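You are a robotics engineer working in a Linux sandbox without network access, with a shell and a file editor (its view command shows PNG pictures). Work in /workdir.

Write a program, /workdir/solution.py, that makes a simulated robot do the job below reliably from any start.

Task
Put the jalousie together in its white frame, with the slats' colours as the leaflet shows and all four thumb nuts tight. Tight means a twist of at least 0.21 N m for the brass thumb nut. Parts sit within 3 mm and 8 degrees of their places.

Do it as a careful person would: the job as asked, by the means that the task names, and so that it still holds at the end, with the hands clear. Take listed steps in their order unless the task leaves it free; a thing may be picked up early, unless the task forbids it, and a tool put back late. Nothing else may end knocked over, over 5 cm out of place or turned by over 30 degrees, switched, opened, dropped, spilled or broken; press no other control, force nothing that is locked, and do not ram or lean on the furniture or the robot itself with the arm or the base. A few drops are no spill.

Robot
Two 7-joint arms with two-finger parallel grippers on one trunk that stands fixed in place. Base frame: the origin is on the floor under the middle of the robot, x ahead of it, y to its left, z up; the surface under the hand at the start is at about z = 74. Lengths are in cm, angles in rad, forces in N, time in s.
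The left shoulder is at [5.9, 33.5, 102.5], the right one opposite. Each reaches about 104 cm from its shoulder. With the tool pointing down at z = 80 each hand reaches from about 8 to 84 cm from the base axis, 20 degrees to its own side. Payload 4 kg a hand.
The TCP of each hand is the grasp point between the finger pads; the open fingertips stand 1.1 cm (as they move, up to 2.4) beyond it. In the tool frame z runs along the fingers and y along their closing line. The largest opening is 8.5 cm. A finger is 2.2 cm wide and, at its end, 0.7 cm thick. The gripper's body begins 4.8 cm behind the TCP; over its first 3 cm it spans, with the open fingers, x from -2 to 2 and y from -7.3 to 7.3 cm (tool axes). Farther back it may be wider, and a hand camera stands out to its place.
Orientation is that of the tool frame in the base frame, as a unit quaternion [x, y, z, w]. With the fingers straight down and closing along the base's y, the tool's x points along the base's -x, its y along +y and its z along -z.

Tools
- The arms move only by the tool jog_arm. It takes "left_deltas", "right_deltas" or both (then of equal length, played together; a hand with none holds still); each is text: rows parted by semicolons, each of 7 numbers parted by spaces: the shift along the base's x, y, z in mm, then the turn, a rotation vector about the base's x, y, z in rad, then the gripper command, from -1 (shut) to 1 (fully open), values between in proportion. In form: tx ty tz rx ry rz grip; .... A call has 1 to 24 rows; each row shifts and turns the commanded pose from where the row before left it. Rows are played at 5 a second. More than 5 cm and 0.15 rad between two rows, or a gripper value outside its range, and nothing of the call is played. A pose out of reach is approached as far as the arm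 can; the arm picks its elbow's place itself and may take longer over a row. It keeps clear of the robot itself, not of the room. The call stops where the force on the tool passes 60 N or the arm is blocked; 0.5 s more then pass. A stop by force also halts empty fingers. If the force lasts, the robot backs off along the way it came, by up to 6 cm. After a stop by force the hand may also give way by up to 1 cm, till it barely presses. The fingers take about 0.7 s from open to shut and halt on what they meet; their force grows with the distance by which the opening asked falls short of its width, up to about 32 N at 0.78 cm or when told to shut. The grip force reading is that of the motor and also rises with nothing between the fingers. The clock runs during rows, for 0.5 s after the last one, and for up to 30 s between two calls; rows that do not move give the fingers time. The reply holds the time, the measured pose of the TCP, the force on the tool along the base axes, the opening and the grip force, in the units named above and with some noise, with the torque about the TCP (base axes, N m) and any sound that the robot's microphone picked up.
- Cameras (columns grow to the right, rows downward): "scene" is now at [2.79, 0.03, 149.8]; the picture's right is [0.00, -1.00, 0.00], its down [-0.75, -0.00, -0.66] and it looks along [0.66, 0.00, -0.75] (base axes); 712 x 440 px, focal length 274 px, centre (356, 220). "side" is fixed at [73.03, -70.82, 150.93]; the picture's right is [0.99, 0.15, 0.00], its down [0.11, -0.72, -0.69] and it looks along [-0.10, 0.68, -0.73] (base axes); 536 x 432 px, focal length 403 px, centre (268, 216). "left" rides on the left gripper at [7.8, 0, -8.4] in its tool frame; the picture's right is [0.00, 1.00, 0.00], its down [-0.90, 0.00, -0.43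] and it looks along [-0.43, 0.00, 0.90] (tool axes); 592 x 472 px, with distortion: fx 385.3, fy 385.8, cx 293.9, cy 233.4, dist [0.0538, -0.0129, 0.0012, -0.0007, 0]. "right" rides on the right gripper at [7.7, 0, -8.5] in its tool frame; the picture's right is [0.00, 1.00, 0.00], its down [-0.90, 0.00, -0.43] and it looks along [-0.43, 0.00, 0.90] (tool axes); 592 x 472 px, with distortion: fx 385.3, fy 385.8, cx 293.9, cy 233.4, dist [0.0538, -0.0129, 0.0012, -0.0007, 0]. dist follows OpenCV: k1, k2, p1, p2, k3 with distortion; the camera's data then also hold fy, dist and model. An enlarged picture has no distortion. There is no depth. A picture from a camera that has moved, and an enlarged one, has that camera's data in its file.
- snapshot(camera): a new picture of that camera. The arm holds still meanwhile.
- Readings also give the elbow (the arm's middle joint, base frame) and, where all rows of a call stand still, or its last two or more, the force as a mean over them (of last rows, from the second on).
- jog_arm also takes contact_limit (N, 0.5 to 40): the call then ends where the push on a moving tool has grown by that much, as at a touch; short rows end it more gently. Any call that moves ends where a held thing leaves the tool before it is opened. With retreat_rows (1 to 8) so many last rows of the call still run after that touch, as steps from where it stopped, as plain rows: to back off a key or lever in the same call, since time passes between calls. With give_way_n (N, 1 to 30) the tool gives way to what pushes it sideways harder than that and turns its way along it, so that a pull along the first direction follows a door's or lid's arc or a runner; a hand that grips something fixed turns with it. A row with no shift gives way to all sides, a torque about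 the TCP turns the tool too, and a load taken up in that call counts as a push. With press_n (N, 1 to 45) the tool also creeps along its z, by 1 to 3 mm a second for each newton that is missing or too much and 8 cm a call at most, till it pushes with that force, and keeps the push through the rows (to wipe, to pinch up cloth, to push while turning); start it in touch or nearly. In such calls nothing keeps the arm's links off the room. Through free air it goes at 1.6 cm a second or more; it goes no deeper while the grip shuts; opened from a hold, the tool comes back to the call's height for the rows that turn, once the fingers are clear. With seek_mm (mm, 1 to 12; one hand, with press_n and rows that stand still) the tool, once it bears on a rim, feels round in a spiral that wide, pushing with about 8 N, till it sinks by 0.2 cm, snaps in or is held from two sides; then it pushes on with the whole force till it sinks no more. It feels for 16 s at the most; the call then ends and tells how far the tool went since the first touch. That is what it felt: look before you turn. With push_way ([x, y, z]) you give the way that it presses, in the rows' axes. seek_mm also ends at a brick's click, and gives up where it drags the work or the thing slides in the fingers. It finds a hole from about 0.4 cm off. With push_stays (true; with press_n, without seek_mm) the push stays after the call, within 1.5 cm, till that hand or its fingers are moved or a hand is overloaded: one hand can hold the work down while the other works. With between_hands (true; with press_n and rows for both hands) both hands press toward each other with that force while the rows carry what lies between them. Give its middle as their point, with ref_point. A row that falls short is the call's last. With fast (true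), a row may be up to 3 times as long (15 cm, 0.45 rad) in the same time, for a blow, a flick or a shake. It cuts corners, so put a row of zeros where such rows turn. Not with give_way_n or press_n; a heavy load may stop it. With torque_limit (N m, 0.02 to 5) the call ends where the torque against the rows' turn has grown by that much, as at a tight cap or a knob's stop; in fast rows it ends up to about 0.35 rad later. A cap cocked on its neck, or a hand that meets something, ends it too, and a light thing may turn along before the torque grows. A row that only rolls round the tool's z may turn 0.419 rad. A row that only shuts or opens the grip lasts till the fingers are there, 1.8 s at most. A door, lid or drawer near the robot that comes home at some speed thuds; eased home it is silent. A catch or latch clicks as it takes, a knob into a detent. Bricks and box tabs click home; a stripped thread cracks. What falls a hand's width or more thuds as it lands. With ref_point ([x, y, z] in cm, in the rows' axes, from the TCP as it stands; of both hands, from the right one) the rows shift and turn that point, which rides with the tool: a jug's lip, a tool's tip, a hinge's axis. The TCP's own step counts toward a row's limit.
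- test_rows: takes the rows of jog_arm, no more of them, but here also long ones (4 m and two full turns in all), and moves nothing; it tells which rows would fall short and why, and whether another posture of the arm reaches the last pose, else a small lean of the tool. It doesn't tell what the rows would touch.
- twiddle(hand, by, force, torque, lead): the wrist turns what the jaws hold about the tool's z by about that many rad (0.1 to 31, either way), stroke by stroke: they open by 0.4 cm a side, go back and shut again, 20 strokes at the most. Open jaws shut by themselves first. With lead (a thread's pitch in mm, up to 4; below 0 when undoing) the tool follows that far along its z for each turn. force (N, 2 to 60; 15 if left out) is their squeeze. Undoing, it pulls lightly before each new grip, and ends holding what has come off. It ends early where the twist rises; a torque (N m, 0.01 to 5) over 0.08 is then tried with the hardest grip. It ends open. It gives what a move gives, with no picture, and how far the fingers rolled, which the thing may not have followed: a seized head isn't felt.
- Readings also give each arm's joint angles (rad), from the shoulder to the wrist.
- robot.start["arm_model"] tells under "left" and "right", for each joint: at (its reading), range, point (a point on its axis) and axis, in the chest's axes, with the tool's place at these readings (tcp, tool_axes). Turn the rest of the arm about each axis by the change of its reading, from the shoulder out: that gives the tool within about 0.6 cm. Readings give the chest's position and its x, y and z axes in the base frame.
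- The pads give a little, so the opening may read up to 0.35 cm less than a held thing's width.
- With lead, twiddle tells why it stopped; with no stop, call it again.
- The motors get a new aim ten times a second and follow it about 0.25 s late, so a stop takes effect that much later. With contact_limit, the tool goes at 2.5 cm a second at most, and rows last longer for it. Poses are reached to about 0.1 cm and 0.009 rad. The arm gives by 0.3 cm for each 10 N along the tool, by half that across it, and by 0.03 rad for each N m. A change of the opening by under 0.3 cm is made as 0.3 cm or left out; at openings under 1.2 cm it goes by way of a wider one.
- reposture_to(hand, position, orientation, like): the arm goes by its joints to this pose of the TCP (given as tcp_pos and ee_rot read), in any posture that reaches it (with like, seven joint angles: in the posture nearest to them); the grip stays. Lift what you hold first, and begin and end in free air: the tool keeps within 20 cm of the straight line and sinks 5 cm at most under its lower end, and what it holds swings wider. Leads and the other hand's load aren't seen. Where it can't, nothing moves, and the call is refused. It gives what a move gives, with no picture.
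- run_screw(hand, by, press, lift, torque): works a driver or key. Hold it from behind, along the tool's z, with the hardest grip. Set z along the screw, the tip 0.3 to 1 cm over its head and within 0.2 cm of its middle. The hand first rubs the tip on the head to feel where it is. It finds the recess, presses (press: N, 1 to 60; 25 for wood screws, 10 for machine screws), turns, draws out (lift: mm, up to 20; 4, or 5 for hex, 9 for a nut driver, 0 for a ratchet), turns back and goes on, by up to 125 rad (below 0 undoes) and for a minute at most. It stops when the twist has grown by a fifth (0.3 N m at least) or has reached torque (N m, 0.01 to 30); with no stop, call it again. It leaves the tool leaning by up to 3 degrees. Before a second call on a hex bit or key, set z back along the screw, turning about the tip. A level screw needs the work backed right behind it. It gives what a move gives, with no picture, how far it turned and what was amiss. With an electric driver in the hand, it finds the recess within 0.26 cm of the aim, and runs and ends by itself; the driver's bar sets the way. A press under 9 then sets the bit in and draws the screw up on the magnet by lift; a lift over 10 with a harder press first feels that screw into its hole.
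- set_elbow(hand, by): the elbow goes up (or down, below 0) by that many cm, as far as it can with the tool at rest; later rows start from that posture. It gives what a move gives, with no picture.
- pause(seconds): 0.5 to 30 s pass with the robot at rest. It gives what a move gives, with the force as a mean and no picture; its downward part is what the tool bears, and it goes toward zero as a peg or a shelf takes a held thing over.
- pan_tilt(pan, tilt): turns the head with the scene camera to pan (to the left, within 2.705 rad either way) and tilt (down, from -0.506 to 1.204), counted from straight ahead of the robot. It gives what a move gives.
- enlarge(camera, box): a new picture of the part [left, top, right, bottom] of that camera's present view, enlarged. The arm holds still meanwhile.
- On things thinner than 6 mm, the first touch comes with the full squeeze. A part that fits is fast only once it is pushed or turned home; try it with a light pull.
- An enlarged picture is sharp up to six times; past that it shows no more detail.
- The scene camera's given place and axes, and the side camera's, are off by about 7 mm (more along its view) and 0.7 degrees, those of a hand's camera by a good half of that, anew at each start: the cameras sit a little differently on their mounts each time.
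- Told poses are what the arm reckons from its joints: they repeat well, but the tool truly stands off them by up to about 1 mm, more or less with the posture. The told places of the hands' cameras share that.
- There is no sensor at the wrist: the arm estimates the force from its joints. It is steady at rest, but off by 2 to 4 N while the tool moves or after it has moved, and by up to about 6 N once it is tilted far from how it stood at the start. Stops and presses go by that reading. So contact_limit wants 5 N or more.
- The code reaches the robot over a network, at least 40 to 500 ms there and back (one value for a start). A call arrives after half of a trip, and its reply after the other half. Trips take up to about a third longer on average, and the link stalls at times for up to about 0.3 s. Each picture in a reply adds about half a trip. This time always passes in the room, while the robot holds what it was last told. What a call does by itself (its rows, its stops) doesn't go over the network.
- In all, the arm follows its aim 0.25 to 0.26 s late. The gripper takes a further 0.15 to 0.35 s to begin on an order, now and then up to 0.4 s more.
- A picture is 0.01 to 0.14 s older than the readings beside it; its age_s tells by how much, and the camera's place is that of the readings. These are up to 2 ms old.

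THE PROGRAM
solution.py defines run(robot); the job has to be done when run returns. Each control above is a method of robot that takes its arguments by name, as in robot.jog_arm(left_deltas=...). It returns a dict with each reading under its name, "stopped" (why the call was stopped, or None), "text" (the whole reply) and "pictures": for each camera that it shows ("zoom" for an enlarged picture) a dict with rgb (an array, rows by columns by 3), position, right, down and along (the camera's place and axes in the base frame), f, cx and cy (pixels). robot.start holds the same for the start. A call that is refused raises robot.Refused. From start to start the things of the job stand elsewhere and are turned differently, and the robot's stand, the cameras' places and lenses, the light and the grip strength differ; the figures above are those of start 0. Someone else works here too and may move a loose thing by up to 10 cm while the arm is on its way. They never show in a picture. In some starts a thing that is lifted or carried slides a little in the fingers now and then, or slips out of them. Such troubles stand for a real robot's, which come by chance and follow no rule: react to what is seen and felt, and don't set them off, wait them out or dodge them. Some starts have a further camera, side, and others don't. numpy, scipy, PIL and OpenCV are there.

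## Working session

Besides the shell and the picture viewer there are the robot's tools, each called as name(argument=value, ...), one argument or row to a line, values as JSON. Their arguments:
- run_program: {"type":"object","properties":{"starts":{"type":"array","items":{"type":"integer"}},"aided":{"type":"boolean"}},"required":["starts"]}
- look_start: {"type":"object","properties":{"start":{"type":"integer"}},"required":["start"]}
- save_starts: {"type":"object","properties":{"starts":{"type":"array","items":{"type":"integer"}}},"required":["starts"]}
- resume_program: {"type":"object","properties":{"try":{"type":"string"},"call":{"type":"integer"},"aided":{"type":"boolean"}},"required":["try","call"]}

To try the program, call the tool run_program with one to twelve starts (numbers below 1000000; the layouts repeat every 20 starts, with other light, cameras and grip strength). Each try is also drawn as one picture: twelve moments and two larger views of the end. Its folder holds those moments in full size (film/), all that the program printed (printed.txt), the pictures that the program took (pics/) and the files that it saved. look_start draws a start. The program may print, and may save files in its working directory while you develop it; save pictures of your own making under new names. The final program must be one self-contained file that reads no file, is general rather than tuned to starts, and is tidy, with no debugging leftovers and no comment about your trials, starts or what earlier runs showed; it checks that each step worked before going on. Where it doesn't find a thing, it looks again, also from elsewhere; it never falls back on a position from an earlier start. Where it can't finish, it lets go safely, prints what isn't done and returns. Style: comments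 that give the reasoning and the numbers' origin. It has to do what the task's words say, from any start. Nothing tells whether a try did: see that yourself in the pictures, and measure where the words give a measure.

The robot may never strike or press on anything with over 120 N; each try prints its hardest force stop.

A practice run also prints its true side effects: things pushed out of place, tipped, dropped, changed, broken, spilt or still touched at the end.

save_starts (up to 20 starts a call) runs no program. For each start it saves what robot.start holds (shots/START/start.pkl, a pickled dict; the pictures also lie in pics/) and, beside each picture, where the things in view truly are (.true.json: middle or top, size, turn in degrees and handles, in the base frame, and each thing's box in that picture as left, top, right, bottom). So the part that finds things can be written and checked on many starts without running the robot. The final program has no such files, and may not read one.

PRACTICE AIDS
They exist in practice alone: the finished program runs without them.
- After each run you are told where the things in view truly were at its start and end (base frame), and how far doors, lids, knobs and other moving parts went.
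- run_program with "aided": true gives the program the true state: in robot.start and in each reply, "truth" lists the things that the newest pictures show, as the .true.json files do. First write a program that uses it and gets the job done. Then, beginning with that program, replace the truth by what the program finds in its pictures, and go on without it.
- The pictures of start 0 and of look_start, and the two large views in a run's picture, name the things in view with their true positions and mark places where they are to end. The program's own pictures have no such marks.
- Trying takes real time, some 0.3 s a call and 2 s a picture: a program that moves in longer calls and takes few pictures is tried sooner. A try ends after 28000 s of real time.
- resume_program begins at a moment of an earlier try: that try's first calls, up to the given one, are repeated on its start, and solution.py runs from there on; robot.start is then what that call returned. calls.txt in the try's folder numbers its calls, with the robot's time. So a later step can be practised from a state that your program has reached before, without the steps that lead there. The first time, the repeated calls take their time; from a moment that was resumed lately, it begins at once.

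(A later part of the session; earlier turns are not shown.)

```bash
cd /workdir && cat src/f_job.py
```

```text
# --------------------------------------------------------------------------------- handling

SKEWS = (0, 14, -14)


def tool_for(arm, t):
    """The tool pose that puts the held part at t."""
    return t @ inverse(arm.grasp)


class Handler(Finder):
    """Takes parts, changes the grip on them, and lowers them into their places."""

    def captive(self, part, t):
        """Whether the part, at the pose t, stands in a slot or comb or on a stud."""
        points = apply(t, part.kind.shape.skin)
        return min(solid.distance(points).min() for solid in self.fixtures + FRAME.placed(self.frame)) < -0.3

    def skews(self, part):
        """The angles by which the jaws may come askew. A captive part would jam."""
        return (0,) if self.captive(part, part.pose) else SKEWS

    def close_on(self, arm, part, plan):
        """Come in over the part, have a last look, and shut the jaws on it."""
        hold = plan.grip.tool @ plan.skew
        expected = part.pose = part.pose @ plan.flip
        arm.asked = plan.grip.opening
        self.travel(arm, expected @ hold @ back(HOVER))
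        seeds = grid_of(expected, 0.9, 0.9, 0.3, (0, -6, 6))
        found = self.detect(part, [self.snap(arm.name)], seeds, 0.3, level=True, expected=expected)
        if found is None:
            part.lose()
            raise Trouble("the %s isn't where it was" % part.kind.name)
        part.pose = part.nearest_flip(found, expected)
        if apart(part.pose, expected)[0] > 0.6 or apart(part.pose, expected)[1] > 8:
            part.sure = False
            raise Trouble("the %s has moved" % part.kind.name)
        part.sure, part.blocked = False, part.blocked + 1
        target = part.pose @ hold @ back(-plan.grip.scrape)
        arm.move(target @ back(2))
        arm.settle(target @ back(2))
        if arm.feel(target, pace=0.35) > 0.25 + plan.grip.scrape:
            raise Trouble("the fingers met something beside the %s" % part.kind.name)
        arm.jaws(0)
        if not -0.45 < arm.gap - plan.grip.width < 0.45:
            part.lose()
            raise Trouble("the jaws missed the %s" % part.kind.name)
        # The jaws centre the part and square it to their faces; the rest stays as it lay.
        grasp, tips = inverse(arm.pose) @ part.pose, shift(z=fingertip(arm.gap) - 0.5)
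        across = grasp[:3, :3] @ plan.grip.tool[:3, 1]
        grasp = tips @ twist(np.r_[0, 0, 0, np.cross(across, (0, 1, 0))]) @ inverse(tips) @ grasp
        grasp[1, 3] = 0
        arm.held, arm.grasp, arm.width, part.pose = part, grasp, arm.gap, None

    def lift(self, arm):
        """Draw the held part up until it is free; out of a slot, in the plane of the jaws."""
        across, solids = arm.aim[:3, 1], self.solids()
        way = unit(UP - across * across[2]) if self.captive(arm.held, arm.aim @ arm.grasp) else UP
        for height in (1.2, 1.7, 2.2, 3, 4, 5, 6.5):
            above = moved(arm.aim, height * way)
            if self.room(apply(above @ arm.grasp, arm.held.kind.shape.skin), solids) > 0.9:
                break
        if arm.feel(above, limit=20, pace=0.5) > 0.5:
            part = arm.let_go()
            arm.jaws(arm.width + 1.2)
            raise Trouble("the %s is stuck" % part.kind.name)

    def take(self, part, plan):
        self.park(self.other(plan.arm))
        self.close_on(plan.arm, part, plan)
        self.lift(plan.arm)
        part.blocked = 0

    def release(self, arm, more=1.2):
        part = arm.let_go()
        arm.jaws(arm.width + more)
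        arm.move(arm.aim @ back(2), pace=0.7)
        arm.move(arm.aim @ back(HOVER - 3))
        return part

    def set_down(self, arm, rest):
        """Lower the held part until the table bears it, and let go."""
        self.travel(arm, moved(tool_for(arm, rest), 1.3 * UP))
        short = arm.feel(moved(tool_for(arm, rest), -0.15 * UP), limit=6)
        part = self.release(arm)
        # A slat stands as it was put; anything else may have been put down on a tilt, to fall flat.
        part.sure = part.kind is SLAT and abs(rest[2, 2]) > 0.999 and short < 0.5
        if part.sure:
            part.pose = pose((*part.pose[:2, 3], rest[2, 3]), rest[:3, :3])

    def rests(self, part, spots, tilts):
        """Goals on the spots (each with its price), with the part turned from upright by one of the tilts."""
        goals = []
        for (price, spot), yaw, tilt in itertools.product(spots, range(0, 360, 30 if part.kind is NUT else 180), tilts):
            t = spot @ turn("z", yaw) @ tilt
            lowest = apply(t, part.kind.shape.corners)[:, 2].min()
            goals.append(Goal(price + angle(tilt[:3, 2], tilts[0][:3, 2]) / 9, [moved(t, (self.table - lowest) * UP)]))
        return goals

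    def hand_over(self, slat, spots):
        """Take a lying slat by its edges and pass it to the other hand, which takes its faces."""
        rests = self.rests(slat, spots, SLAT_RESTS)
        for (_, spot), giver in itertools.product(spots, sorted(self.arms, key=lambda a: -a.side * slat.pose[1, 3])):
            # Both hands lean 45 degrees to their own sides, with the slat between them over the spot.
            station = pose((*spot[:2, 3], self.table + 6), self.frame[:3, :3]) @ shift(x=1) @ turn("x", 45 * giver.side)
            first = self.plan(slat, slat.pose, [Goal(0, [station @ flip]) for flip in BAR_FLIPS], EDGE_GRIPS,
                              [giver], skews=self.skews(slat))
            if first:
                hand = gripper(first.grip.opening).placed(first.goal.poses[0] @ first.grip.tool)
                if self.plan(slat, station, rests, FACE_GRIPS, [self.other(giver)], hand):
                    break
        else:
            return None
        self.take(slat, first)
        self.travel(giver, tool_for(giver, first.goal.poses[0]))
        self.gauge(giver)
        slat.pose = giver.pose @ giver.grasp
        hand = gripper(first.grip.opening).placed(giver.pose)
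        second = self.plan(slat, slat.pose, rests, FACE_GRIPS, [self.other(giver)], hand)
        if not second:
            raise Trouble("the other hand can't take the slat")
        self.close_on(second.arm, slat, second)
        giver.held, slat.blocked = None, 0
        giver.jaws(first.grip.opening)
        giver.move(giver.aim @ back(HOVER), pace=1.5)
        self.park(giver)
        return second

    def take_aside(self, part, spots):
        """Take the part so that it can be put down on a spot: upright, else nearer to that, else as it lies."""
        def take(tilts, grips=ALL_GRIPS[part.kind.name]):
            plan = self.plan(part, part.pose, self.rests(part, spots, tilts), grips, self.arms, skews=self.skews(part))
            if plan:
                self.take(part, plan)
            return plan

        if part.kind is SLAT:
            plan = take(SLAT_RESTS, FACE_GRIPS) or self.hand_over(part, spots)
        elif part.kind is BATTEN:
            plan = take(BATTEN_RESTS)
        else:
            plan = take(NUT_RESTS) or (part.pose[2, 2] < -0.4 and take(NUT_SIDE_RESTS))
        return plan or take(tilt_of(part.pose) @ part.kind.flips)

    def fingertips_at(self, part, points, ways):
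        """The arm and tool pose for shut fingertips at the first point that suits, free to go all the ways."""
        hands = [attitude(yaw, lean, roll) @ back(fingertip(0))
                 for yaw in (0, 45, -45, 90, -90) for lean in (15, 0, 30, 45) for roll in (0, 12, -12)]
        tools = np.array([[moved(t, point + way - apply(t, gripper(0).corners)[:, 2].min() * UP) for way in ways]
                          for point in points for t in hands])
        own = part.kind.shape.placed(part.pose)
        costs = np.array([index // len(hands) / 2 if self.room(apply(t, swept_hand(0, 0)), own) > 0.05 else np.inf
                          for index, t in enumerate(tools[:, 0])])
        found = {arm: self.cheapest(arm, tools, costs, Grip(None, 0, 0), self.solids(part)) for arm in self.arms}
        arm = min(self.arms, key=lambda a: found[a][0])
        return None if found[arm][1] is None else (arm, tools[found[arm][1], 0])

    def slides(self, part):
        """Distances and ways by which the part can slide to where a grip fits; free ones to bare table first."""
        solids, skin = self.solids(part), apply(part.pose, part.kind.shape.skin) + 0.2 * UP
        snug = min([0] + [solid.distance(skin).min() for solid in solids])
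        # A bar goes straight only when it is pushed along or across, or led by a gap beside the frame.
        ways = [(upright(part.pose) @ turn("z", yaw))[:3, 0] for yaw in range(0, 360, 30 if part.kind is NUT else 90)]
        found = []
        for distance, way in itertools.product((2, 4, 7, 10, 13), ways + [-self.frame[:3, 0]]):
            end, swept = moved(part.pose, distance * way), skin + np.outer(np.arange(distance + 2), way)[:, None]
            x, y, _ = apply(inverse(self.frame), end[:3, 3])
            rubs = max(0.1, snug - min(solid.distance(swept).min() for solid in solids))
            # It stays 5 cm from the table's edge and among the things that are modelled. It turns or rides
            # up by itself where it rubs by half a centimetre.
            if x > -15.5 and abs(y) < 42 and self.before_leaflets(swept).min() > 0 and rubs < 0.55:
                found.append((8 * rubs + 0.1 * distance - min(4, *self.bare_around([end[:3, 3]])), distance, way))
        for _, distance, way in sorted(found, key=lambda slide: slide[0]):
            if any(self.pick(arm, part, moved(part.pose, distance * way), grip, SKEWS, solids)
                   for arm in self.arms for grip in ALL_GRIPS[part.kind.name]):
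                yield distance, way

    def rake(self, part):
        """Push a part that is hemmed in out into the open, with the fingertips set down behind it."""
        middle, corners = part.pose[:3, 3], apply(part.pose, part.kind.shape.corners)
        for distance, way in self.slides(part):
            behind = middle + (((corners - middle) @ way).min() - 2) * way
            # The tips ride over a thin part unless they brush what it lies on.
            points = [np.r_[(behind + aside * np.cross(UP, way))[:2], z]
                      for z in (corners[:, 2].min() + 0.1, self.table + 0.1, middle[2] - 0.2)
                      for aside in (0, 0.6, -0.6, 1.2, -1.2)]
            touch = self.fingertips_at(part, points, np.outer(np.linspace(0, distance + 1, 8), way))
            if touch:
                arm, tool = touch
                self.park(self.other(arm))
                arm.jaws(0)
                self.travel(arm, tool @ back(HOVER))
                arm.move(tool @ back(2.5))
                part.sure = False
                if arm.feel(tool @ back(-0.15), limit=6) < 0.5:
                    short = arm.feel(moved(arm.pose, (distance + 1) * way), limit=15, pace=0.4)
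                    part.pose = moved(part.pose, max(0, distance - short) * way)
                arm.move(moved(arm.aim, -0.3 * way), moved(arm.aim @ back(HOVER), -0.3 * way), pace=1.0)
                return arm.jaws(WIDE / 2)

    def fetch(self, part, goals, grips, arms):
        """Get the part into a hand that can bring it to a goal, by way of the table if need be."""
        for _ in range(5):
            self.locate(part)
            if part.blocked >= 2:       # neither a new look nor the wait for its neighbours to go has helped
                part.blocked = 1
                self.rake(part)
                self.locate(part)
            plan = self.plan(part, part.pose, goals, grips, arms)
            if plan:
                self.take(part, plan)
                return plan
            halfway = (part.pose[:3, 3] + goals[0].poses[0][:3, 3]) / 2
            free = itertools.islice(self.spots(part, halfway), 10)
            onward = [(self.plan(part, t, goals, grips, arms), t) for t in free]
            spots = sorted([(plan.cost + 0.2 * rank, t) for rank, (plan, t) in enumerate(onward) if plan],
                           key=lambda spot: spot[0])[:3]
            if not spots:
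                raise Trouble("there is no free spot to change the grip on the " + part.kind.name)
            plan = self.take_aside(part, spots)
            if not plan:
                part.sure, part.blocked = False, part.blocked + 1
                raise Trouble("the %s lies where no grip fits" % part.kind.name)
            self.set_down(plan.arm, plan.goal.poses[0])
        raise Trouble("the %s doesn't come to lie right" % part.kind.name)

    def gauge(self, arm):
        """Measure the held part anew: it may have slid, though only along the jaws' faces.

        Returns the drift: the motion from where the frame is booked to where this arm now finds it.
        """
        part, guess = arm.held, arm.pose @ arm.grasp
        views = [self.snap(arm.name)]
        if part.kind is not NUT:    # the hand's camera sees one end of a bar only; the hand hides a nut from the head
            views.append(self.zoom(guess[:3, 3], part.kind.shape.corners.max() + 6))
        reckoned = views[0].pose
        fit = self.fit(part, [self.register(view, part.kind.shape.placed(guess)) for view in views])
        drift = reckoned @ inverse(views[0].pose)
        tool = inverse(drift) @ arm.pose
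        found = fit.in_jaws(tool, arm.grasp)
        if fit.quality(found)[0] < 0.5:
            raise Trouble("the %s can't be made out in the hand" % part.kind.name)
        arm.grasp = inverse(tool) @ found
        return drift

    def lower_in(self, arm, start, stages, offsets):
        """Feel the held part into its place, from the pose start just over it.

        stages: its further poses, each with how far short of it the part may stop. When it is caught,
        it is drawn back and tried again with the next of the offsets (in the frame's x and y).
        """
        def tool(t, offset=(0, 0)):
            return drift @ tool_for(arm, moved(t, self.frame[:3, :2] @ offset))

        drift, goal = np.eye(4), stages[-1][0]
        out = unit(start[:3, 3] - goal[:3, 3])
        self.travel(arm, tool(moved(start, 1.3 * out)))
        for offset in offsets:
            drift = self.gauge(arm)
            hand = apply(tool(goal), gripper(round(arm.width, 1)).skin)
            if arm.strain(tool(goal)) > 8 or self.room(hand, self.solids()) <= 0:
                raise Trouble("the %s has slid too far in the fingers" % arm.held.kind.name)
            arm.settle(tool(start, offset))
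            if all(arm.feel(tool(t, offset)) < short for t, short in stages):
                return
            arm.feel(tool(moved(start, 0.6 * out), offset), limit=15, pace=0.5)
        raise Trouble("the %s doesn't go in" % arm.held.kind.name)

    def check_seat(self, arm, part, seat):
        """Measure a bar that has been let go over its seat; tells by how much its worst corner is off."""
        views = [self.snap(arm.name), self.zoom(seat[:3, 3], part.kind.shape.corners.max() + 8)]
        part.pose = None
        views = [self.register(view, part.kind.shape.placed(seat)) for view in views]
< truncated lines 276-296 >
... hands])
        best = self.cheapest(arm, tools, np.zeros(len(tools)), Grip(None, 0, 0), self.solids(part))[1]
        if best is None:
            raise Trouble("the %s can't be pushed home" % part.kind.name)
        above = moved(tools[best, 0], (local[2, 3] + along * local[2, 0] + 1.5) * out)
        arm.jaws(0)
        self.travel(arm, above)
        short = arm.feel(moved(tools[best, 0], -0.2 * out), limit=10, pace=0.3)
        arm.move(above, above @ back(4))
        arm.jaws(WIDE / 2)
        return short - 0.2

    def put_aside(self, arm):
        """Put the held part on a free spot, upright if the grip allows it."""
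        part = arm.held
        self.lift(arm)
        spots = list(enumerate(itertools.islice(self.spots(part, arm.pose[:3, 3]), 3)))
        tilts = np.array([np.eye(4), turn("x", 90), tilt_of(arm.pose @ arm.grasp)])[:, None] @ part.kind.flips
        goals = self.rests(part, spots, tilts.reshape(-1, 4, 4))
        if goals:
            poses, grip = np.array([goal.poses for goal in goals]), Grip(None, arm.width, arm.width + 1.2)
            costs = 10 * (1 - np.abs(poses[:, 0, 2, 2]))
            best = self.cheapest(arm, tool_for(arm, poses), costs, grip, self.solids())[1]
            if best is not None:
                self.set_down(arm, poses[best, 0])

    def stand_down(self):
        """Put down whatever is held, and take both arms away."""
        for arm in self.arms:
            if arm.held:
                try:
                    self.put_aside(arm)
                except Trouble as why:
                    print("while putting a part aside:", why)
            if arm.held:        # no spot: lower it onto whatever is under it
                arm.feel(moved(arm.pose, (self.table + 2 - arm.pose[2, 3]) * UP), pace=0.3)
                self.release(arm)
            elif arm.asked < arm.gap - 0.1:
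                arm.jaws(arm.gap + 1.2)
            if arm.pose[2, 3] < self.table + 12:
                arm.play(trace([arm.aim, arm.aim @ back(4)], 1.0))
            self.park(arm)


# ---------------------------------------------------------------------------------- the job

TIGHT = 0.21        # N m, as the task asks
NUT_WIDTH = 2.52    # the jaws' gap when they lie square on a nut
PITCH = 0.125       # the studs' thread
NUT_SEAT = 1.9      # a tight nut's middle over the frame: the batten and half of itself
NUT_START = 0.6     # a nut drops this far over a stud before the thread bites


class Job(Handler):
    """The leaflet's steps. Each can be run again after a trouble, from wherever the parts then are."""

    def __init__(self, robot):
        super().__init__(robot)
        self.colours = None

    def get_ready(self):
        for arm in self.arms:
            arm.move(pose(arm.home[:3, 3], arm.aim[:3, :3]))
            arm.swing_to(arm.home)
        self.calibrate()
        self.map_table()
        self.colours = self.read_leaflet()
        for part in self.slats + self.battens:
            part.lose()
        self.find_stock(self.battens, ON_TRAY, TRAY)
        self.find_stock(self.slats, IN_RACK, RACK)

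    def next_part(self, parts, place):
        """Go on with one that went astray, else take the nearest; one that is hemmed in waits."""
        return min((part for part in parts if not part.fitted), key=lambda part: (
            part.blocked, part.sure, 0 if part.pose is None else np.linalg.norm(part.pose[:3, 3] - place)))

    def fit_bar(self, part, seat, guides, put_in):
        """Bring a slat or batten to its seat, unless it already hangs in its guides (so many cm long); see it home."""
        def guided():
            corners = part.kind.shape.corners
            off = apply(inverse(seat) @ part.nearest_flip(part.pose, seat), corners) - corners
            return np.abs(off[:, 1]).max() < 0.35 and abs(off[:, 0].mean()) < 0.35 and off[:, 2].max() < guides

        self.locate(part)
        if guided():
            arm = self.right
            self.look(arm, seat[:3, 3], 22)
        else:
            arm = put_in()
        felt = np.inf
        for _ in range(4):
            # The task allows 3 mm. Pictures and touch are each good to 1 mm, now and then to 2.
            seen = self.check_seat(arm, part, seat)
            if seen < 0.22 or (seen < 0.45 and felt < 0.2):
                part.fitted = True
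                return
            if not guided():
                break
            felt = self.push_home(arm, part, seat)
        part.sure = False       # it was measured only for how it hangs in its guides
        raise Trouble("the %s isn't home" % part.kind.name)

    def fit_slat(self, index):
        mouth = self.frame @ shift(y=SLOT_MOUTHS[index]) @ turn("x", SLOT_LEAN)
        slat = self.next_part([slat for slat in self.slats if slat.colour == self.colours[index]], mouth[:3, 3])

        def entered(depth, along=0.0, dip=0):
            return mouth @ shift(along, 0, -depth) @ turn("y", dip) @ shift(z=2)

        def put_in():
            # The slots are 2.6 mm longer than a slat, less than the cameras can vouch for. So its far corner
            # dips in first, well short of the end, and is slid up to it: then the near corner is sure to clear.
            # 1.5 cm in, its weight takes it home. Only the right hand can lean the slots' way.
            arm = self.fetch(slat, [Goal(0, [entered(1.5)])], SLOT_GRIPS, [self.right]).arm
            stages = [(entered(0, -0.22, 4), 0.35), (entered(0, 0.15, 4), 0.5), (entered(1.5, 0.11), 0.2)]
            # The aim is a little to the right: from there the slanted push slides it in.
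            self.lower_in(arm, entered(-1.1, -0.22, 4), stages, [(0, y) for y in (-0.03, -0.1, 0.04, -0.17, 0.11)])
            self.release(arm, 0.65)
            return arm

        self.fit_bar(slat, mouth @ shift(z=-2.39), 3.5, put_in)

    def fit_batten(self, side):
        seat = self.frame @ shift(side * STUD_X, 0, 0.5) @ turn("z", 90)
        self.spot_nuts()        # they may lie in the fingers' way
        batten = self.next_part(self.battens, seat[:3, 3])

        def put_in():
            # Where the far studs are out of an upright hand's reach, the batten comes rolled toward the robot.
            # It then goes only 6 mm onto them, as its holes allow, and falls level when it is let go.
            depths = {0: 1.6, 4: 1.0, 8: 0.6, 11: 0.55}
            tips = self.frame @ shift(side * STUD_X, 0, STUD_TOP)
            goals = [Goal(roll / 3, [tips @ shift(z=0.3 - depth) @ turn("y", -roll) @ turn("z", yaw) @ shift(z=0.2)])
                     for roll, depth in depths.items() for yaw in (90, -90)]
            plan = self.fetch(batten, goals, BATTEN_GRIPS, self.arms)
            goal = plan.goal.poses[0]
            depth = tips[2, 3] + 0.5 - goal[2, 3]
            self.lower_in(plan.arm, moved(goal, (depth + 0.5) * UP), [(goal, depth - 0.38)],
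                          [(0, 0), (0.1, 0), (-0.1, 0), (0, 0.1), (0, -0.1)])
            self.release(plan.arm)
            return plan.arm

        self.fit_bar(batten, seat, STUD_TOP - 0.5, put_in)

    def fit_nut(self, x, y):
        stud = self.frame @ shift(x * STUD_X, y * STUD_Y, STUD_TOP)
        self.spot_nuts()
        in_sight = [nut for nut in self.nuts if nut.pose is not None and not nut.fitted]
        nut = self.next_part(in_sight or self.nuts, stud[:3, 3])
        self.locate(nut)

        def strokes(t, yaws):
            """The wrist turns 120 degrees at a time where it has the room, else 60."""
            return [Goal((120 - size) / 40, [t @ turn("z", yaw - share * size) for share in (0, 0.5, 1)])
                    for size in (120, 60) for yaw in yaws]

        local = inverse(stud) @ nut.pose
        if np.hypot(*local[:2, 3]) < 0.3 and local[2, 3] < 0.6 and local[2, 2] > 0.93:     # on the stud already
            nut.pose = upright(nut.pose)
            plan = self.plan(nut, nut.pose, strokes(nut.pose, range(0, 360, 60)), WRENCH_GRIPS, self.arms)
            if not plan:
                raise Trouble("no grip fits the nut on its stud")
            plan = plan._replace(flip=inverse(nut.pose) @ plan.goal.poses[0], skew=np.eye(4))
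            self.park(self.other(plan.arm))
            self.close_on(plan.arm, nut, plan)
        else:
            plan = self.fetch(nut, strokes(stud @ shift(z=0.9 - NUT_START), range(0, 360, 15)), WRENCH_GRIPS, self.arms)
            around = [(0, 0), *rod(4, 0.13, (0, 0))[0] @ turn("z", 45)[:2, :2], *rod(4, 0.25, (0, 0))[0]]
            goal = plan.goal.poses[0]
            self.lower_in(plan.arm, goal @ shift(z=NUT_START + 0.5), [(goal @ shift(z=-0.1), 0.38)], around)
        self.screw(plan.arm, round(apart(plan.goal.poses[0], plan.goal.poses[2])[1]))
        seat = self.frame @ shift(x * STUD_X, y * STUD_Y, NUT_SEAT)
        views = [self.snap(plan.arm.name)]
        self.park(plan.arm)
        views.append(self.zoom(seat[:3, 3] - 5 * y * self.frame[:3, 1], 15))
        nut.lose()
        views = [self.register(view, NUT.shape.placed(seat)) for view in views]
        heights = [[seat @ shift(z=z) @ turn("z", spin) for z in np.arange(-0.2, 1.3, 0.1)] for spin in range(0, 60, 4)]
        nut.pose = self.best_of(nut, views, np.array(heights), (0.05, 0.05, 0.2, 0.5, 0.5, 5))
        if nut.pose is None or nut.pose[2, 3] - seat[2, 3] > 0.28:
            raise Trouble("the nut isn't down on the batten")
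        nut.fitted = nut.sure = True

    def screw(self, arm, stroke):
        """Run the gripped nut down its stud, stroke by stroke, and pull it tight.

        A nut that bears pries the jaws apart. Asked to shut 2 mm under its width, they yield at about
        0.3 N m, which spares the thread; at their full force they yield at about 0.55 N m.
        """
        nut = arm.let_go()
        axis, nut.sure = pose(nut.pose[:3, 3]), False
        # The stud has drawn the hand onto its axis. The push from above stays, for the thread to bite.
        hold = inverse(axis) @ pose((*arm.pose[:2, 3], arm.aim[2, 3]), arm.aim[:3, :3])
        travel = max(0, axis[2, 3] - self.frame[2, 3] - NUT_SEAT)
        light, opening = NUT_WIDTH - 0.22, NUT_WIDTH + 1.2      # open, they are 4 mm clear of the corners
        turned, twists = 0, []

        def wind(by, squeeze):
            """Turn the nut on, following the thread down; at each stroke's end the hand takes a new grip."""
            nonlocal turned
            rows, end = [(arm.aim, squeeze)] * (squeeze != arm.asked), turned + by
            while turned < end:
                began = turned // stroke * stroke
                turned = min(end, turned + 8.58, began + stroke)        # a row may turn 8.59 degrees
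                level = axis @ shift(z=-min(travel, turned / 360 * PITCH))
                rows.append((level @ turn("z", began - turned) @ hold, squeeze))
                if turned == began + stroke:
                    way_back = np.linspace(-stroke, 0, stroke // 60 * 7 + 1)
                    rows += [(level @ turn("z", a) @ hold, opening) for a in way_back]
                    rows.append((level @ hold, squeeze))
            if not arm.play(*zip(*rows), give=1.0):
                raise Trouble("the wrist can't turn the nut")
            if not NUT_WIDTH - 0.15 < arm.gap < 3.0:
                raise Trouble("the nut has left its stud")

        def twist_felt():
            arm.play([arm.aim] * 3, give=1.0)
            lever = (arm.pose[:3, 3] - axis[:3, 3]) / 100
            return arm.reading("torque")[2] + np.cross(lever, arm.reading("ft_force"))[2]

        def pull_tight():
            for _ in range(12):         # on, till the jaws lie square on the nut again
                if arm.gap < NUT_WIDTH + 0.06:
                    break
                wind(6, light)
            least = WIDE
            for _ in range(12):
                wind(2.5, 0)
                least = min(least, arm.gap)
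                if arm.gap > least + 0.06:
                    # The reading drifts, so the twist is what goes when the jaws open. One such
                    # measure is good to 0.12 N m.
                    gripped = twist_felt()
                    arm.jaws(opening)
                    twists.append(gripped - twist_felt())
                    return np.mean(twists[-3:]) > TIGHT + 0.12 / np.sqrt(len(twists[-3:]))
            return False

        while turned < (travel / PITCH + 3) * 360:
            for _ in range(4):
                wind(80, light)     # not by whole sixths, after which pried jaws would have shut again unnoticed
                if arm.gap > NUT_WIDTH + 0.08 and pull_tight():
                    arm.aim = arm.pose
                    return arm.move(arm.aim @ back(2), arm.raised(arm.aim @ back(HOVER - 1), 0), pace=1.0)
            # Steps of 0.03 mm a row get lost, and the hand would ride up the nut: set it right once a turn.
            place = arm.aim
            arm.jaws(opening)
            arm.aim = arm.pose
            arm.play([place], give=1.0)
        raise Trouble("the nut turns without getting tight")

    def stages(self):
        """The leaflet's order of work. Within a stage the order is free."""
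        ends, sides = ((1, "far"), (-1, "near")), ((1, "left"), (-1, "right"))
        return [[("finding the kit", self.get_ready)],
                [("slat %d" % (index + 1), functools.partial(self.fit_slat, index)) for index in range(8)],
                [("the %s batten" % end, functools.partial(self.fit_batten, x)) for x, end in ends],
                [("the %s %s nut" % (end, side), functools.partial(self.fit_nut, x, y))
                 for x, end in ends for y, side in sides]]

    def attempt(self, name, action):
        """Do one step, with a fresh look after each trouble; tells whether it got done."""
        troubles = []
        # A third full search of an unchanged table would tell nothing new.
        while len(troubles) < 5 and troubles.count(Missing) < 2:
            try:
                action()
                return True
            except Exception as why:        # a refusal or a fit without data must not leave a part in the hand
                print("%s: %s" % (name, why))
                troubles.append(type(why))
            try:
                if self.bare is not None:
                    self.stand_down()
                    self.map_table()
            except Exception as why:
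                print("while making room:", why)
        return False


def run(robot):
    job = Job(robot)
    undone = []
    for stage in job.stages():
        # A step that fails gets another round after the others of its stage, whose parts may be in its way.
        for _ in range(0 if undone else 3):
            stage = [step for step in stage if not job.attempt(*step)]
        undone += [name for name, _ in stage]
    if job.bare is not None:
        job.attempt("taking the hands away", job.stand_down)
    print("Not done: " + ", ".join(undone) if undone else "The jalousie is together.")
```

```bash
cd /workdir && cat src/d_bench.py && sed -n 195,306p src/c_arm.py
```

```text
# -------------------------------------------------------------------- the bench and the ways

@functools.lru_cache(None)
def swept_hand(opening, width):
    """Points on the hand as it comes in along its axis and then closes."""
    coming = [gripper(round(opening, 1)).skin - distance * UP for distance in (0, 1.5, 3.5, HOVER)]
    return np.vstack([gripper(round(width, 1)).skin] + coming)


# poses: those that the part goes through at this goal, the one where it is let go first.
Goal = namedtuple("Goal", "cost poses")
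Plan = namedtuple("Plan", "cost arm grip flip skew goal")


class Bench:
    """What is known to stand on the table, and how the arms get about among it."""

    CELL, MAP_FROM = 0.5, np.array([-30.0, -60.0])      # the map of the table, in the frame's axes

    def __init__(self, robot):
        self.link = Link(robot)
        self.left, self.right = self.arms = Arm(self.link, "left"), Arm(self.link, "right")
        self.frame = self.bare = None
        self.table = 74.0       # as told, until the frame's height is measured
        self.fixtures = []
        self.slats = [Part(SLAT, colour) for colour in ("yellow", "teal") for _ in range(4)]
        self.battens = [Part(BATTEN, "white") for _ in range(2)]
        self.nuts = [Part(NUT, "yellow") for _ in range(4)]

    @property
    def parts(self):
        return self.slats + self.battens + self.nuts

    def other(self, arm):
        return self.right if arm is self.left else self.left

    def part_solids(self, but=None, colour=None, sure=False):
        return [solid for part in self.parts
                if part is not but and part.pose is not None and colour in (None, part.colour) and part.sure >= sure
                for solid in part.kind.shape.placed(part.pose)]

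    def solids(self, but=None, sure=False):
        return self.fixtures + FRAME.placed(self.frame) + self.part_solids(but, sure=sure)

    def before_leaflets(self, points):
        """How far points are in front of the leaflets. These stand 4 cm behind the frame and are
        26.5 cm high; some lean back, and one that is turned about leans out over its foot."""
        local = apply(inverse(self.frame), points)
        height = local[..., 2] + FRAME_HEIGHT
        return np.maximum(13 + np.clip(0.73 * (26.5 - height), 0, 0.5 * np.abs(height)) - local[..., 0], height - 27)

    def room(self, points, solids, enough=3.0):
        """The least distance of points from the table, the leaflets and the solids, up to enough."""
        least = min(enough, points[:, 2].min() - self.table, self.before_leaflets(points).min())
        points = points[points[:, 2] < max(solid.centre[2] + min(solid.radius, 8) for solid in solids) + enough]
        low, high = points.min(0, initial=FAR), points.max(0, initial=-FAR)
        for solid in solids:
            if np.linalg.norm(np.clip(solid.centre, low, high) - solid.centre) < solid.radius + least and least > 0:
                least = min(least, solid.distance(points).min())
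        return least

    def bare_around(self, points):
        """The radius of bare table under each point."""
        cells = (apply(inverse(self.frame), points)[..., :2] - self.MAP_FROM) / self.CELL
        return ndimage.map_coordinates(self.bare, np.moveaxis(cells, -1, 0), order=1)

    def spots(self, part, near):
        """Poses for a part to rest in on bare table in front of the frame, the best first."""
        places = np.array([(x, y, -FRAME_HEIGHT) for x in np.arange(-22, -9, 0.5) for y in range(-32, 40, 2)])
        half = part.kind.shape.corners[:, 0].max()
        footprints = apply(self.frame, places[:, None] + np.linspace(-half, half, 9)[:, None] * (0, 1, 0))
        bare = self.bare_around(footprints).min(1)
        # Beyond 6.5 cm, room to topple without leaving the table, a short carry counts for more.
        merit = np.minimum(bare, 6.5) - 0.04 * np.linalg.norm(footprints[:, 4] - near, axis=1)
        chosen = []
        for i in np.argsort(-merit):
            if bare[i] > 3 and all(np.linalg.norm(places[i] - places[j]) > 3.5 for j in chosen):
                chosen.append(i)
                t = self.frame @ pose(places[i]) @ turn("z", 90) @ shift(z=-part.kind.shape.corners[:, 2].min())
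                if self.room(apply(t, part.kind.shape.skin) + 1.5 * UP, self.solids(part)) > 1.4:
                    yield t

    def cheapest(self, arm, tools, costs, grip, solids, bound=np.inf):
        """Of the rows of tool poses, the cheapest that the arm reaches without touching: cost, index."""
        strain = np.maximum(arm.strain(tools), arm.strain(tools @ back(4))).max(1)
        totals, best = np.where(strain < 5, costs + strain, np.inf), None
        for i in np.argsort(totals):
            if totals[i] >= bound:
                break
            points = np.vstack([apply(t, swept_hand(grip.opening, grip.width)) for t in tools[i]])
            room = self.room(points, solids, 0.6)
            if room > 0.07:
                # Things that aren't modelled, like another kit's, can only stand where the table isn't bare.
                low = points[points[:, 2] < self.table + 3]
                total = totals[i] + 4 * (0.6 - room) + (np.mean(self.bare_around(low) < 0.5) if len(low) else 0)
                if total < bound:
                    bound, best = total, i
        return bound, best

    def pick(self, arm, part, start, grip, skews, solids, bound=np.inf):
        """The cheapest way to set this grip on the part at the pose start: cost, flip, skew; or None."""
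        # Jaws that come a little askew set the part straight as they close, but push it about.
        tips = shift(z=fingertip(grip.width) - 0.5)
        picks = [(flip, tips @ turn("x", a) @ inverse(tips), abs(a) / 2) for flip in part.kind.flips for a in skews]
        tools = np.array([[start @ flip @ grip.tool @ skew] for flip, skew, _ in picks])
        cost, best = self.cheapest(arm, tools, grip.cost + np.array([p[2] for p in picks]), grip, solids, bound)
        return None if best is None else (cost, *picks[best][:2])

    def plan(self, part, start, goals, grips, arms, extra=(), skews=(0,)):
        """The cheapest arm and grip that take the part from the pose start and bring it to a goal."""
        solids, best, bound = self.solids(part) + list(extra), None, np.inf
        ends, end_costs = np.array([goal.poses for goal in goals]), np.array([goal.cost for goal in goals])
        for arm, grip in sorted(itertools.product(arms, grips), key=lambda choice: choice[1].cost):
            pick = self.pick(arm, part, start, grip, skews, solids, bound)
            if pick:
                release = grip._replace(opening=min(grip.opening, grip.width + (0.65 if grip.width < 1 else 1.2)))
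                cost, end = self.cheapest(arm, ends @ grip.tool, pick[0] + end_costs, release, solids, bound)
                if end is not None:
                    best, bound = Plan(cost, arm, grip, *pick[1:], goals[end]), cost
        return best

    def routes(self, arm, end):
        """Corners of clear ways to the tool pose end, the lowest first: what slips has less far to fall."""
        start, solids = arm.aim, self.solids() + self.other(arm).solids()
        cloud = gripper(round(max(arm.gap, arm.asked), 1)).skin
        if arm.held:
            cloud, margin, floor = np.vstack([cloud, apply(arm.grasp, arm.held.kind.shape.skin)]), 0.9, 0
        else:
            margin, floor = 2.5, self.table + 13       # high enough for the things that aren't modelled
        margin = min(self.room(apply(t, cloud), solids, margin) for t in (start, end)) - 0.05
        ahead = self.frame[:3, 0]
        front = min(start[:3, 3] @ ahead, end[:3, 3] @ ahead)
        lines = [front] if arm.held else [front, front - 8]     # a held part stays over the table
        most_strain = max(12, arm.strain(start) + 1)
        for rise in (0, 0.7, 1.5, 2.5, 3.5, 5, 7, 10, 14):
            level = max(floor, min(start[2, 3], end[2, 3])) + rise
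            a, b = (moved(t, min(0, self.before_leaflets(apply(t, cloud)).min() - margin - 0.3) * ahead)
                    for t in (arm.raised(start, level), arm.raised(end, level)))
            # Straight across, or drawn toward the robot first: out of the rack, or away from the leaflets.
            detours = [[moved(t, (line - t[:3, 3] @ ahead) * ahead) for t in (a, b)] for line in lines]
            for via in [[]] + detours:
                corners = [a, *via, b, end]
                poses = np.array(trace([start] + corners, 1.0 if arm.held else 2.5))
                points = (cloud @ poses[:, :3, :3].swapaxes(1, 2) + poses[:, None, :3, 3]).reshape(-1, 3)
                if arm.strain(poses).max() < most_strain and self.room(points, solids, margin) >= margin:
                    yield corners

    def travel(self, arm, end):
        for corners in itertools.islice(self.routes(arm, end), 4):
            if arm.can_follow(trace([arm.aim] + corners, 4.0)):
                return arm.move(*corners, pace=3.0 if arm.held else 4.5)
        # The present posture is in the way: change it well above the table and clear of the leaflets.
        start, above = (arm.raised(moved(t, -max(0, 18 - self.before_leaflets(t[:3, 3])) * self.frame[:3, 0]),
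                                   self.table + 20) for t in (arm.aim, end))
        arm.move(arm.raised(arm.aim, min(arm.aim[2, 3] + 5, start[2, 3])), start)
        arm.swing_to(above)
        for corners in itertools.islice(self.routes(arm, end), 1):
            return arm.move(*corners, pace=3.0)
        raise Trouble("no clear way for the %s arm" % arm.name)

    def park(self, *arms):
        for arm in arms:
            if apart(arm.aim, arm.home)[0] > 2:
                self.travel(arm, arm.home)
                arm.swing_to(arm.home)
        """Go by the joints, which also untwists the arm. For free air only."""
        try:
            self.link.call("reposture_to", hand=self.name, position=target[:3, 3].tolist(), like=self.HOME,
                           orientation=Rotation.from_matrix(target[:3, :3]).as_quat().tolist())
        except self.link.robot.Refused as why:
            raise Trouble("the %s arm has no way to its pose (%s)" % (self.name, why))
        self.aim = target if apart(self.pose, target)[0] < 0.45 else self.pose


class Link:
    """The robot and its latest readings."""

    def __init__(self, robot):
        self.robot, self.last = robot, robot.start

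    def call(self, control, **arguments):
        self.last = {**self.last, **getattr(self.robot, control)(**arguments)}
        return self.last


# ------------------------------------------------------------------------------------ parts

# tool: the tool's pose in the part's axes; width: what the jaws then span; opening: to get round it;
# scrape: how much farther the tool goes to take it, so that the tips brush what it lies on.
Grip = namedtuple("Grip", "tool width opening cost scrape", defaults=[0, 0])
# flips: turns that leave it looking the same; turns: orientations to search from, a reach apart at
# its ends; viewing: camera distance that shows it whole; least: cm2 of its colour worth a look.
Kind = namedtuple("Kind", "name shape flips turns reach viewing least")


def bar_grip(top, sink, lean, along, width):
    """The tool over a bar's top face, with the fingertips' lowest corner sink below that face."""
    slant = np.radians(abs(lean))
    past = (sink - 0.7 * np.sin(slant)) / np.cos(slant)
    return shift(along, 0, top) @ attitude(lean=lean) @ back(fingertip(width) - past)


def turns(yaws, pitches, rolls):
    return np.array([turn("z", a) @ turn("y", b) @ turn("x", c) for a in yaws for b in pitches for c in rolls])


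BAR_FLIPS = np.array([np.eye(4)] + [turn(axis, 180) for axis in "xyz"])
SLAT = Kind("slat", SLAT_SHAPE, BAR_FLIPS,
            turns(range(0, 180, 10), (0, 12, -12, 25, -25), range(0, 180, 30)), 1.0, 25, 3.0)
BATTEN = Kind("batten", BATTEN_SHAPE, BAR_FLIPS,
              turns(range(0, 180, 6), (0, 6, -6, 13, -13), range(0, 180, 45)), 1.0, 32, 15.0)
NUT = Kind("nut", NUT_SHAPE, turns(range(0, 360, 60), [0], [0]),
           np.array([t @ turn("z", spin) for spin in (0, 20, 40) for t in [np.eye(4), DOWN, *(
               turn("z", a) @ turn("y", b) for b in range(22, 160, 22) for a in range(0, 360, 24))]]), 0.5, 19, 1.0)

# A slat is held by its top 1.3 cm: then it is 1.5 cm into its slot before the fingers near the frame.
# An opening of 1.8 leaves 6 mm to the slat and 8 mm to its neighbours in the rack.
SLOT_GRIPS = [Grip(bar_grip(2, 1.3, lean, 0, 0.6), 0.6, 1.8, abs(lean - 15) / 20) for lean in (15, 25, 5, 35)]
FACE_GRIPS = [Grip(bar_grip(2, sink, lean, along, 0.6), 0.6, 1.8,
                   abs(lean - 15) / 20 + abs(along) / 2 + 3 * (1.3 - sink))
              for lean in (15, 0, 30, -15, 45, -30) for along in (0, 2, -2, 4, -4) for sink in (1.3, 0.8)]
# A slat that lies flat can only be taken by its edges. Tips that are 2 mm off the table ride over it.
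EDGE_GRIPS = [Grip(turn("x", 90) @ bar_grip(0.3, sink, lean, along, 4.0), 4.0, opening,
                   abs(lean - 10) / 20 + abs(along) / 4 + 3 * (0.9 - sink) + (5.0 - opening), max(0, 0.63 - sink))
              for lean in (0, 15, -15, 30) for along in (-2.5, 2.5, -4.5, 4.5, 0, -6, 6)
              for sink in (0.9, 0.48) for opening in (5.0, 4.5)]
BATTEN_GRIPS = [Grip(bar_grip(0.5, sink, lean, along, 2.8), 2.8, 4.0,
                     abs(lean - 20) / 30 + abs(along) / 3 + 2 * (1.2 - sink))
                for lean in (20, 10, 30, 0, 40, -15) for along in (0, -3, 3) for sink in (1.2, 0.8)]
# One that has fallen into the gap between frame and tray has nothing but its ends in the open.
END_GRIPS = [Grip(bar_grip(0.5, sink, lean, along, 2.8), 2.8, 4.0, 3 + abs(along) / 2 + abs(lean) / 30 + 4 * (0.8 - sink))
             for lean in (0, 20) for along in (0, -7, 7, -11, 11, -12, 12, -13, 13) for sink in (0.8, 0.5)]
SIDE_GRIPS = [Grip(turn("x", 90) @ bar_grip(1.4, 1.3, lean, along, 1.0), 1.0, 2.2, 2 + abs(along) / 2)
              for lean in (0, 15, 30) for along in (0, -4, 4, -12.5, 12.5)]


def nut_grip(lean, past, spin=0):
    """The tips end past cm beyond the hexagon's middle: at 0.75 they clear the batten by 2.5 mm.

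    The jaws close farthest, to 2.52, and hold steadiest where they meet two of its corners.
    """
    width = 2.9 * np.cos(np.radians(30 - abs(spin)))
    return Grip(turn("z", 30 + spin) @ shift(z=0.35) @ attitude(lean=lean) @ back(fingertip(width) - past),
                width, width + 1.2, abs(lean) / 60 + abs(spin) / 30 + 3 * (0.75 - past))


WRENCH_GRIPS = [nut_grip(lean, past) for lean in (0, 10, 20, 30, 40, 45) for past in (0.75, 0.5)]
ANY_NUT_GRIPS = [nut_grip(lean, past, spin) for lean in range(-165, 181, 15) for past in (0.75, 0.4, 0.05, -0.2)
                 for spin in (0, 15, -15, 30)]
ALL_GRIPS = {"slat": FACE_GRIPS + EDGE_GRIPS, "batten": BATTEN_GRIPS + END_GRIPS + SIDE_GRIPS, "nut": ANY_NUT_GRIPS}

# Tilts at which a part may be let go on the table, the best first. A batten on its narrow side tips over
# from 20 degrees on. A nut rights itself from up to 38 degrees; one that is upside down is too far round
# for a single grip, and first goes on its side. A nut is tilted about the line that its jaws close along.
SLAT_RESTS = [np.eye(4)]
BATTEN_RESTS = turns([0], [0], (0, 45, -45))
NUT_RESTS, NUT_SIDE_RESTS = ([turn("y", tilt) @ turn("z", spin) for tilt in tilts for spin in (-30, -60)]
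                             for tilts in ((0, 18, -18), (90, 105)))


class Part:
    """A loose part. pose is None while it isn't found; sure once a hand camera has measured it."""

    def __init__(self, kind, colour):
        self.kind, self.colour = kind, colour
        self.pose = self.last_place = None
        self.sure = self.fitted = False
        self.blocked = 0        # how often in a row it couldn't be taken

    def lose(self):
        if self.pose is not None:
            self.last_place = self.pose[:3, 3]
        self.pose, self.sure = None, False

    def nearest_flip(self, t, like):
        """The pose t, relabelled by the part's symmetry to be nearest to like."""
        return min(t @ self.kind.flips, key=lambda flipped: apart(flipped, like)[1])
```

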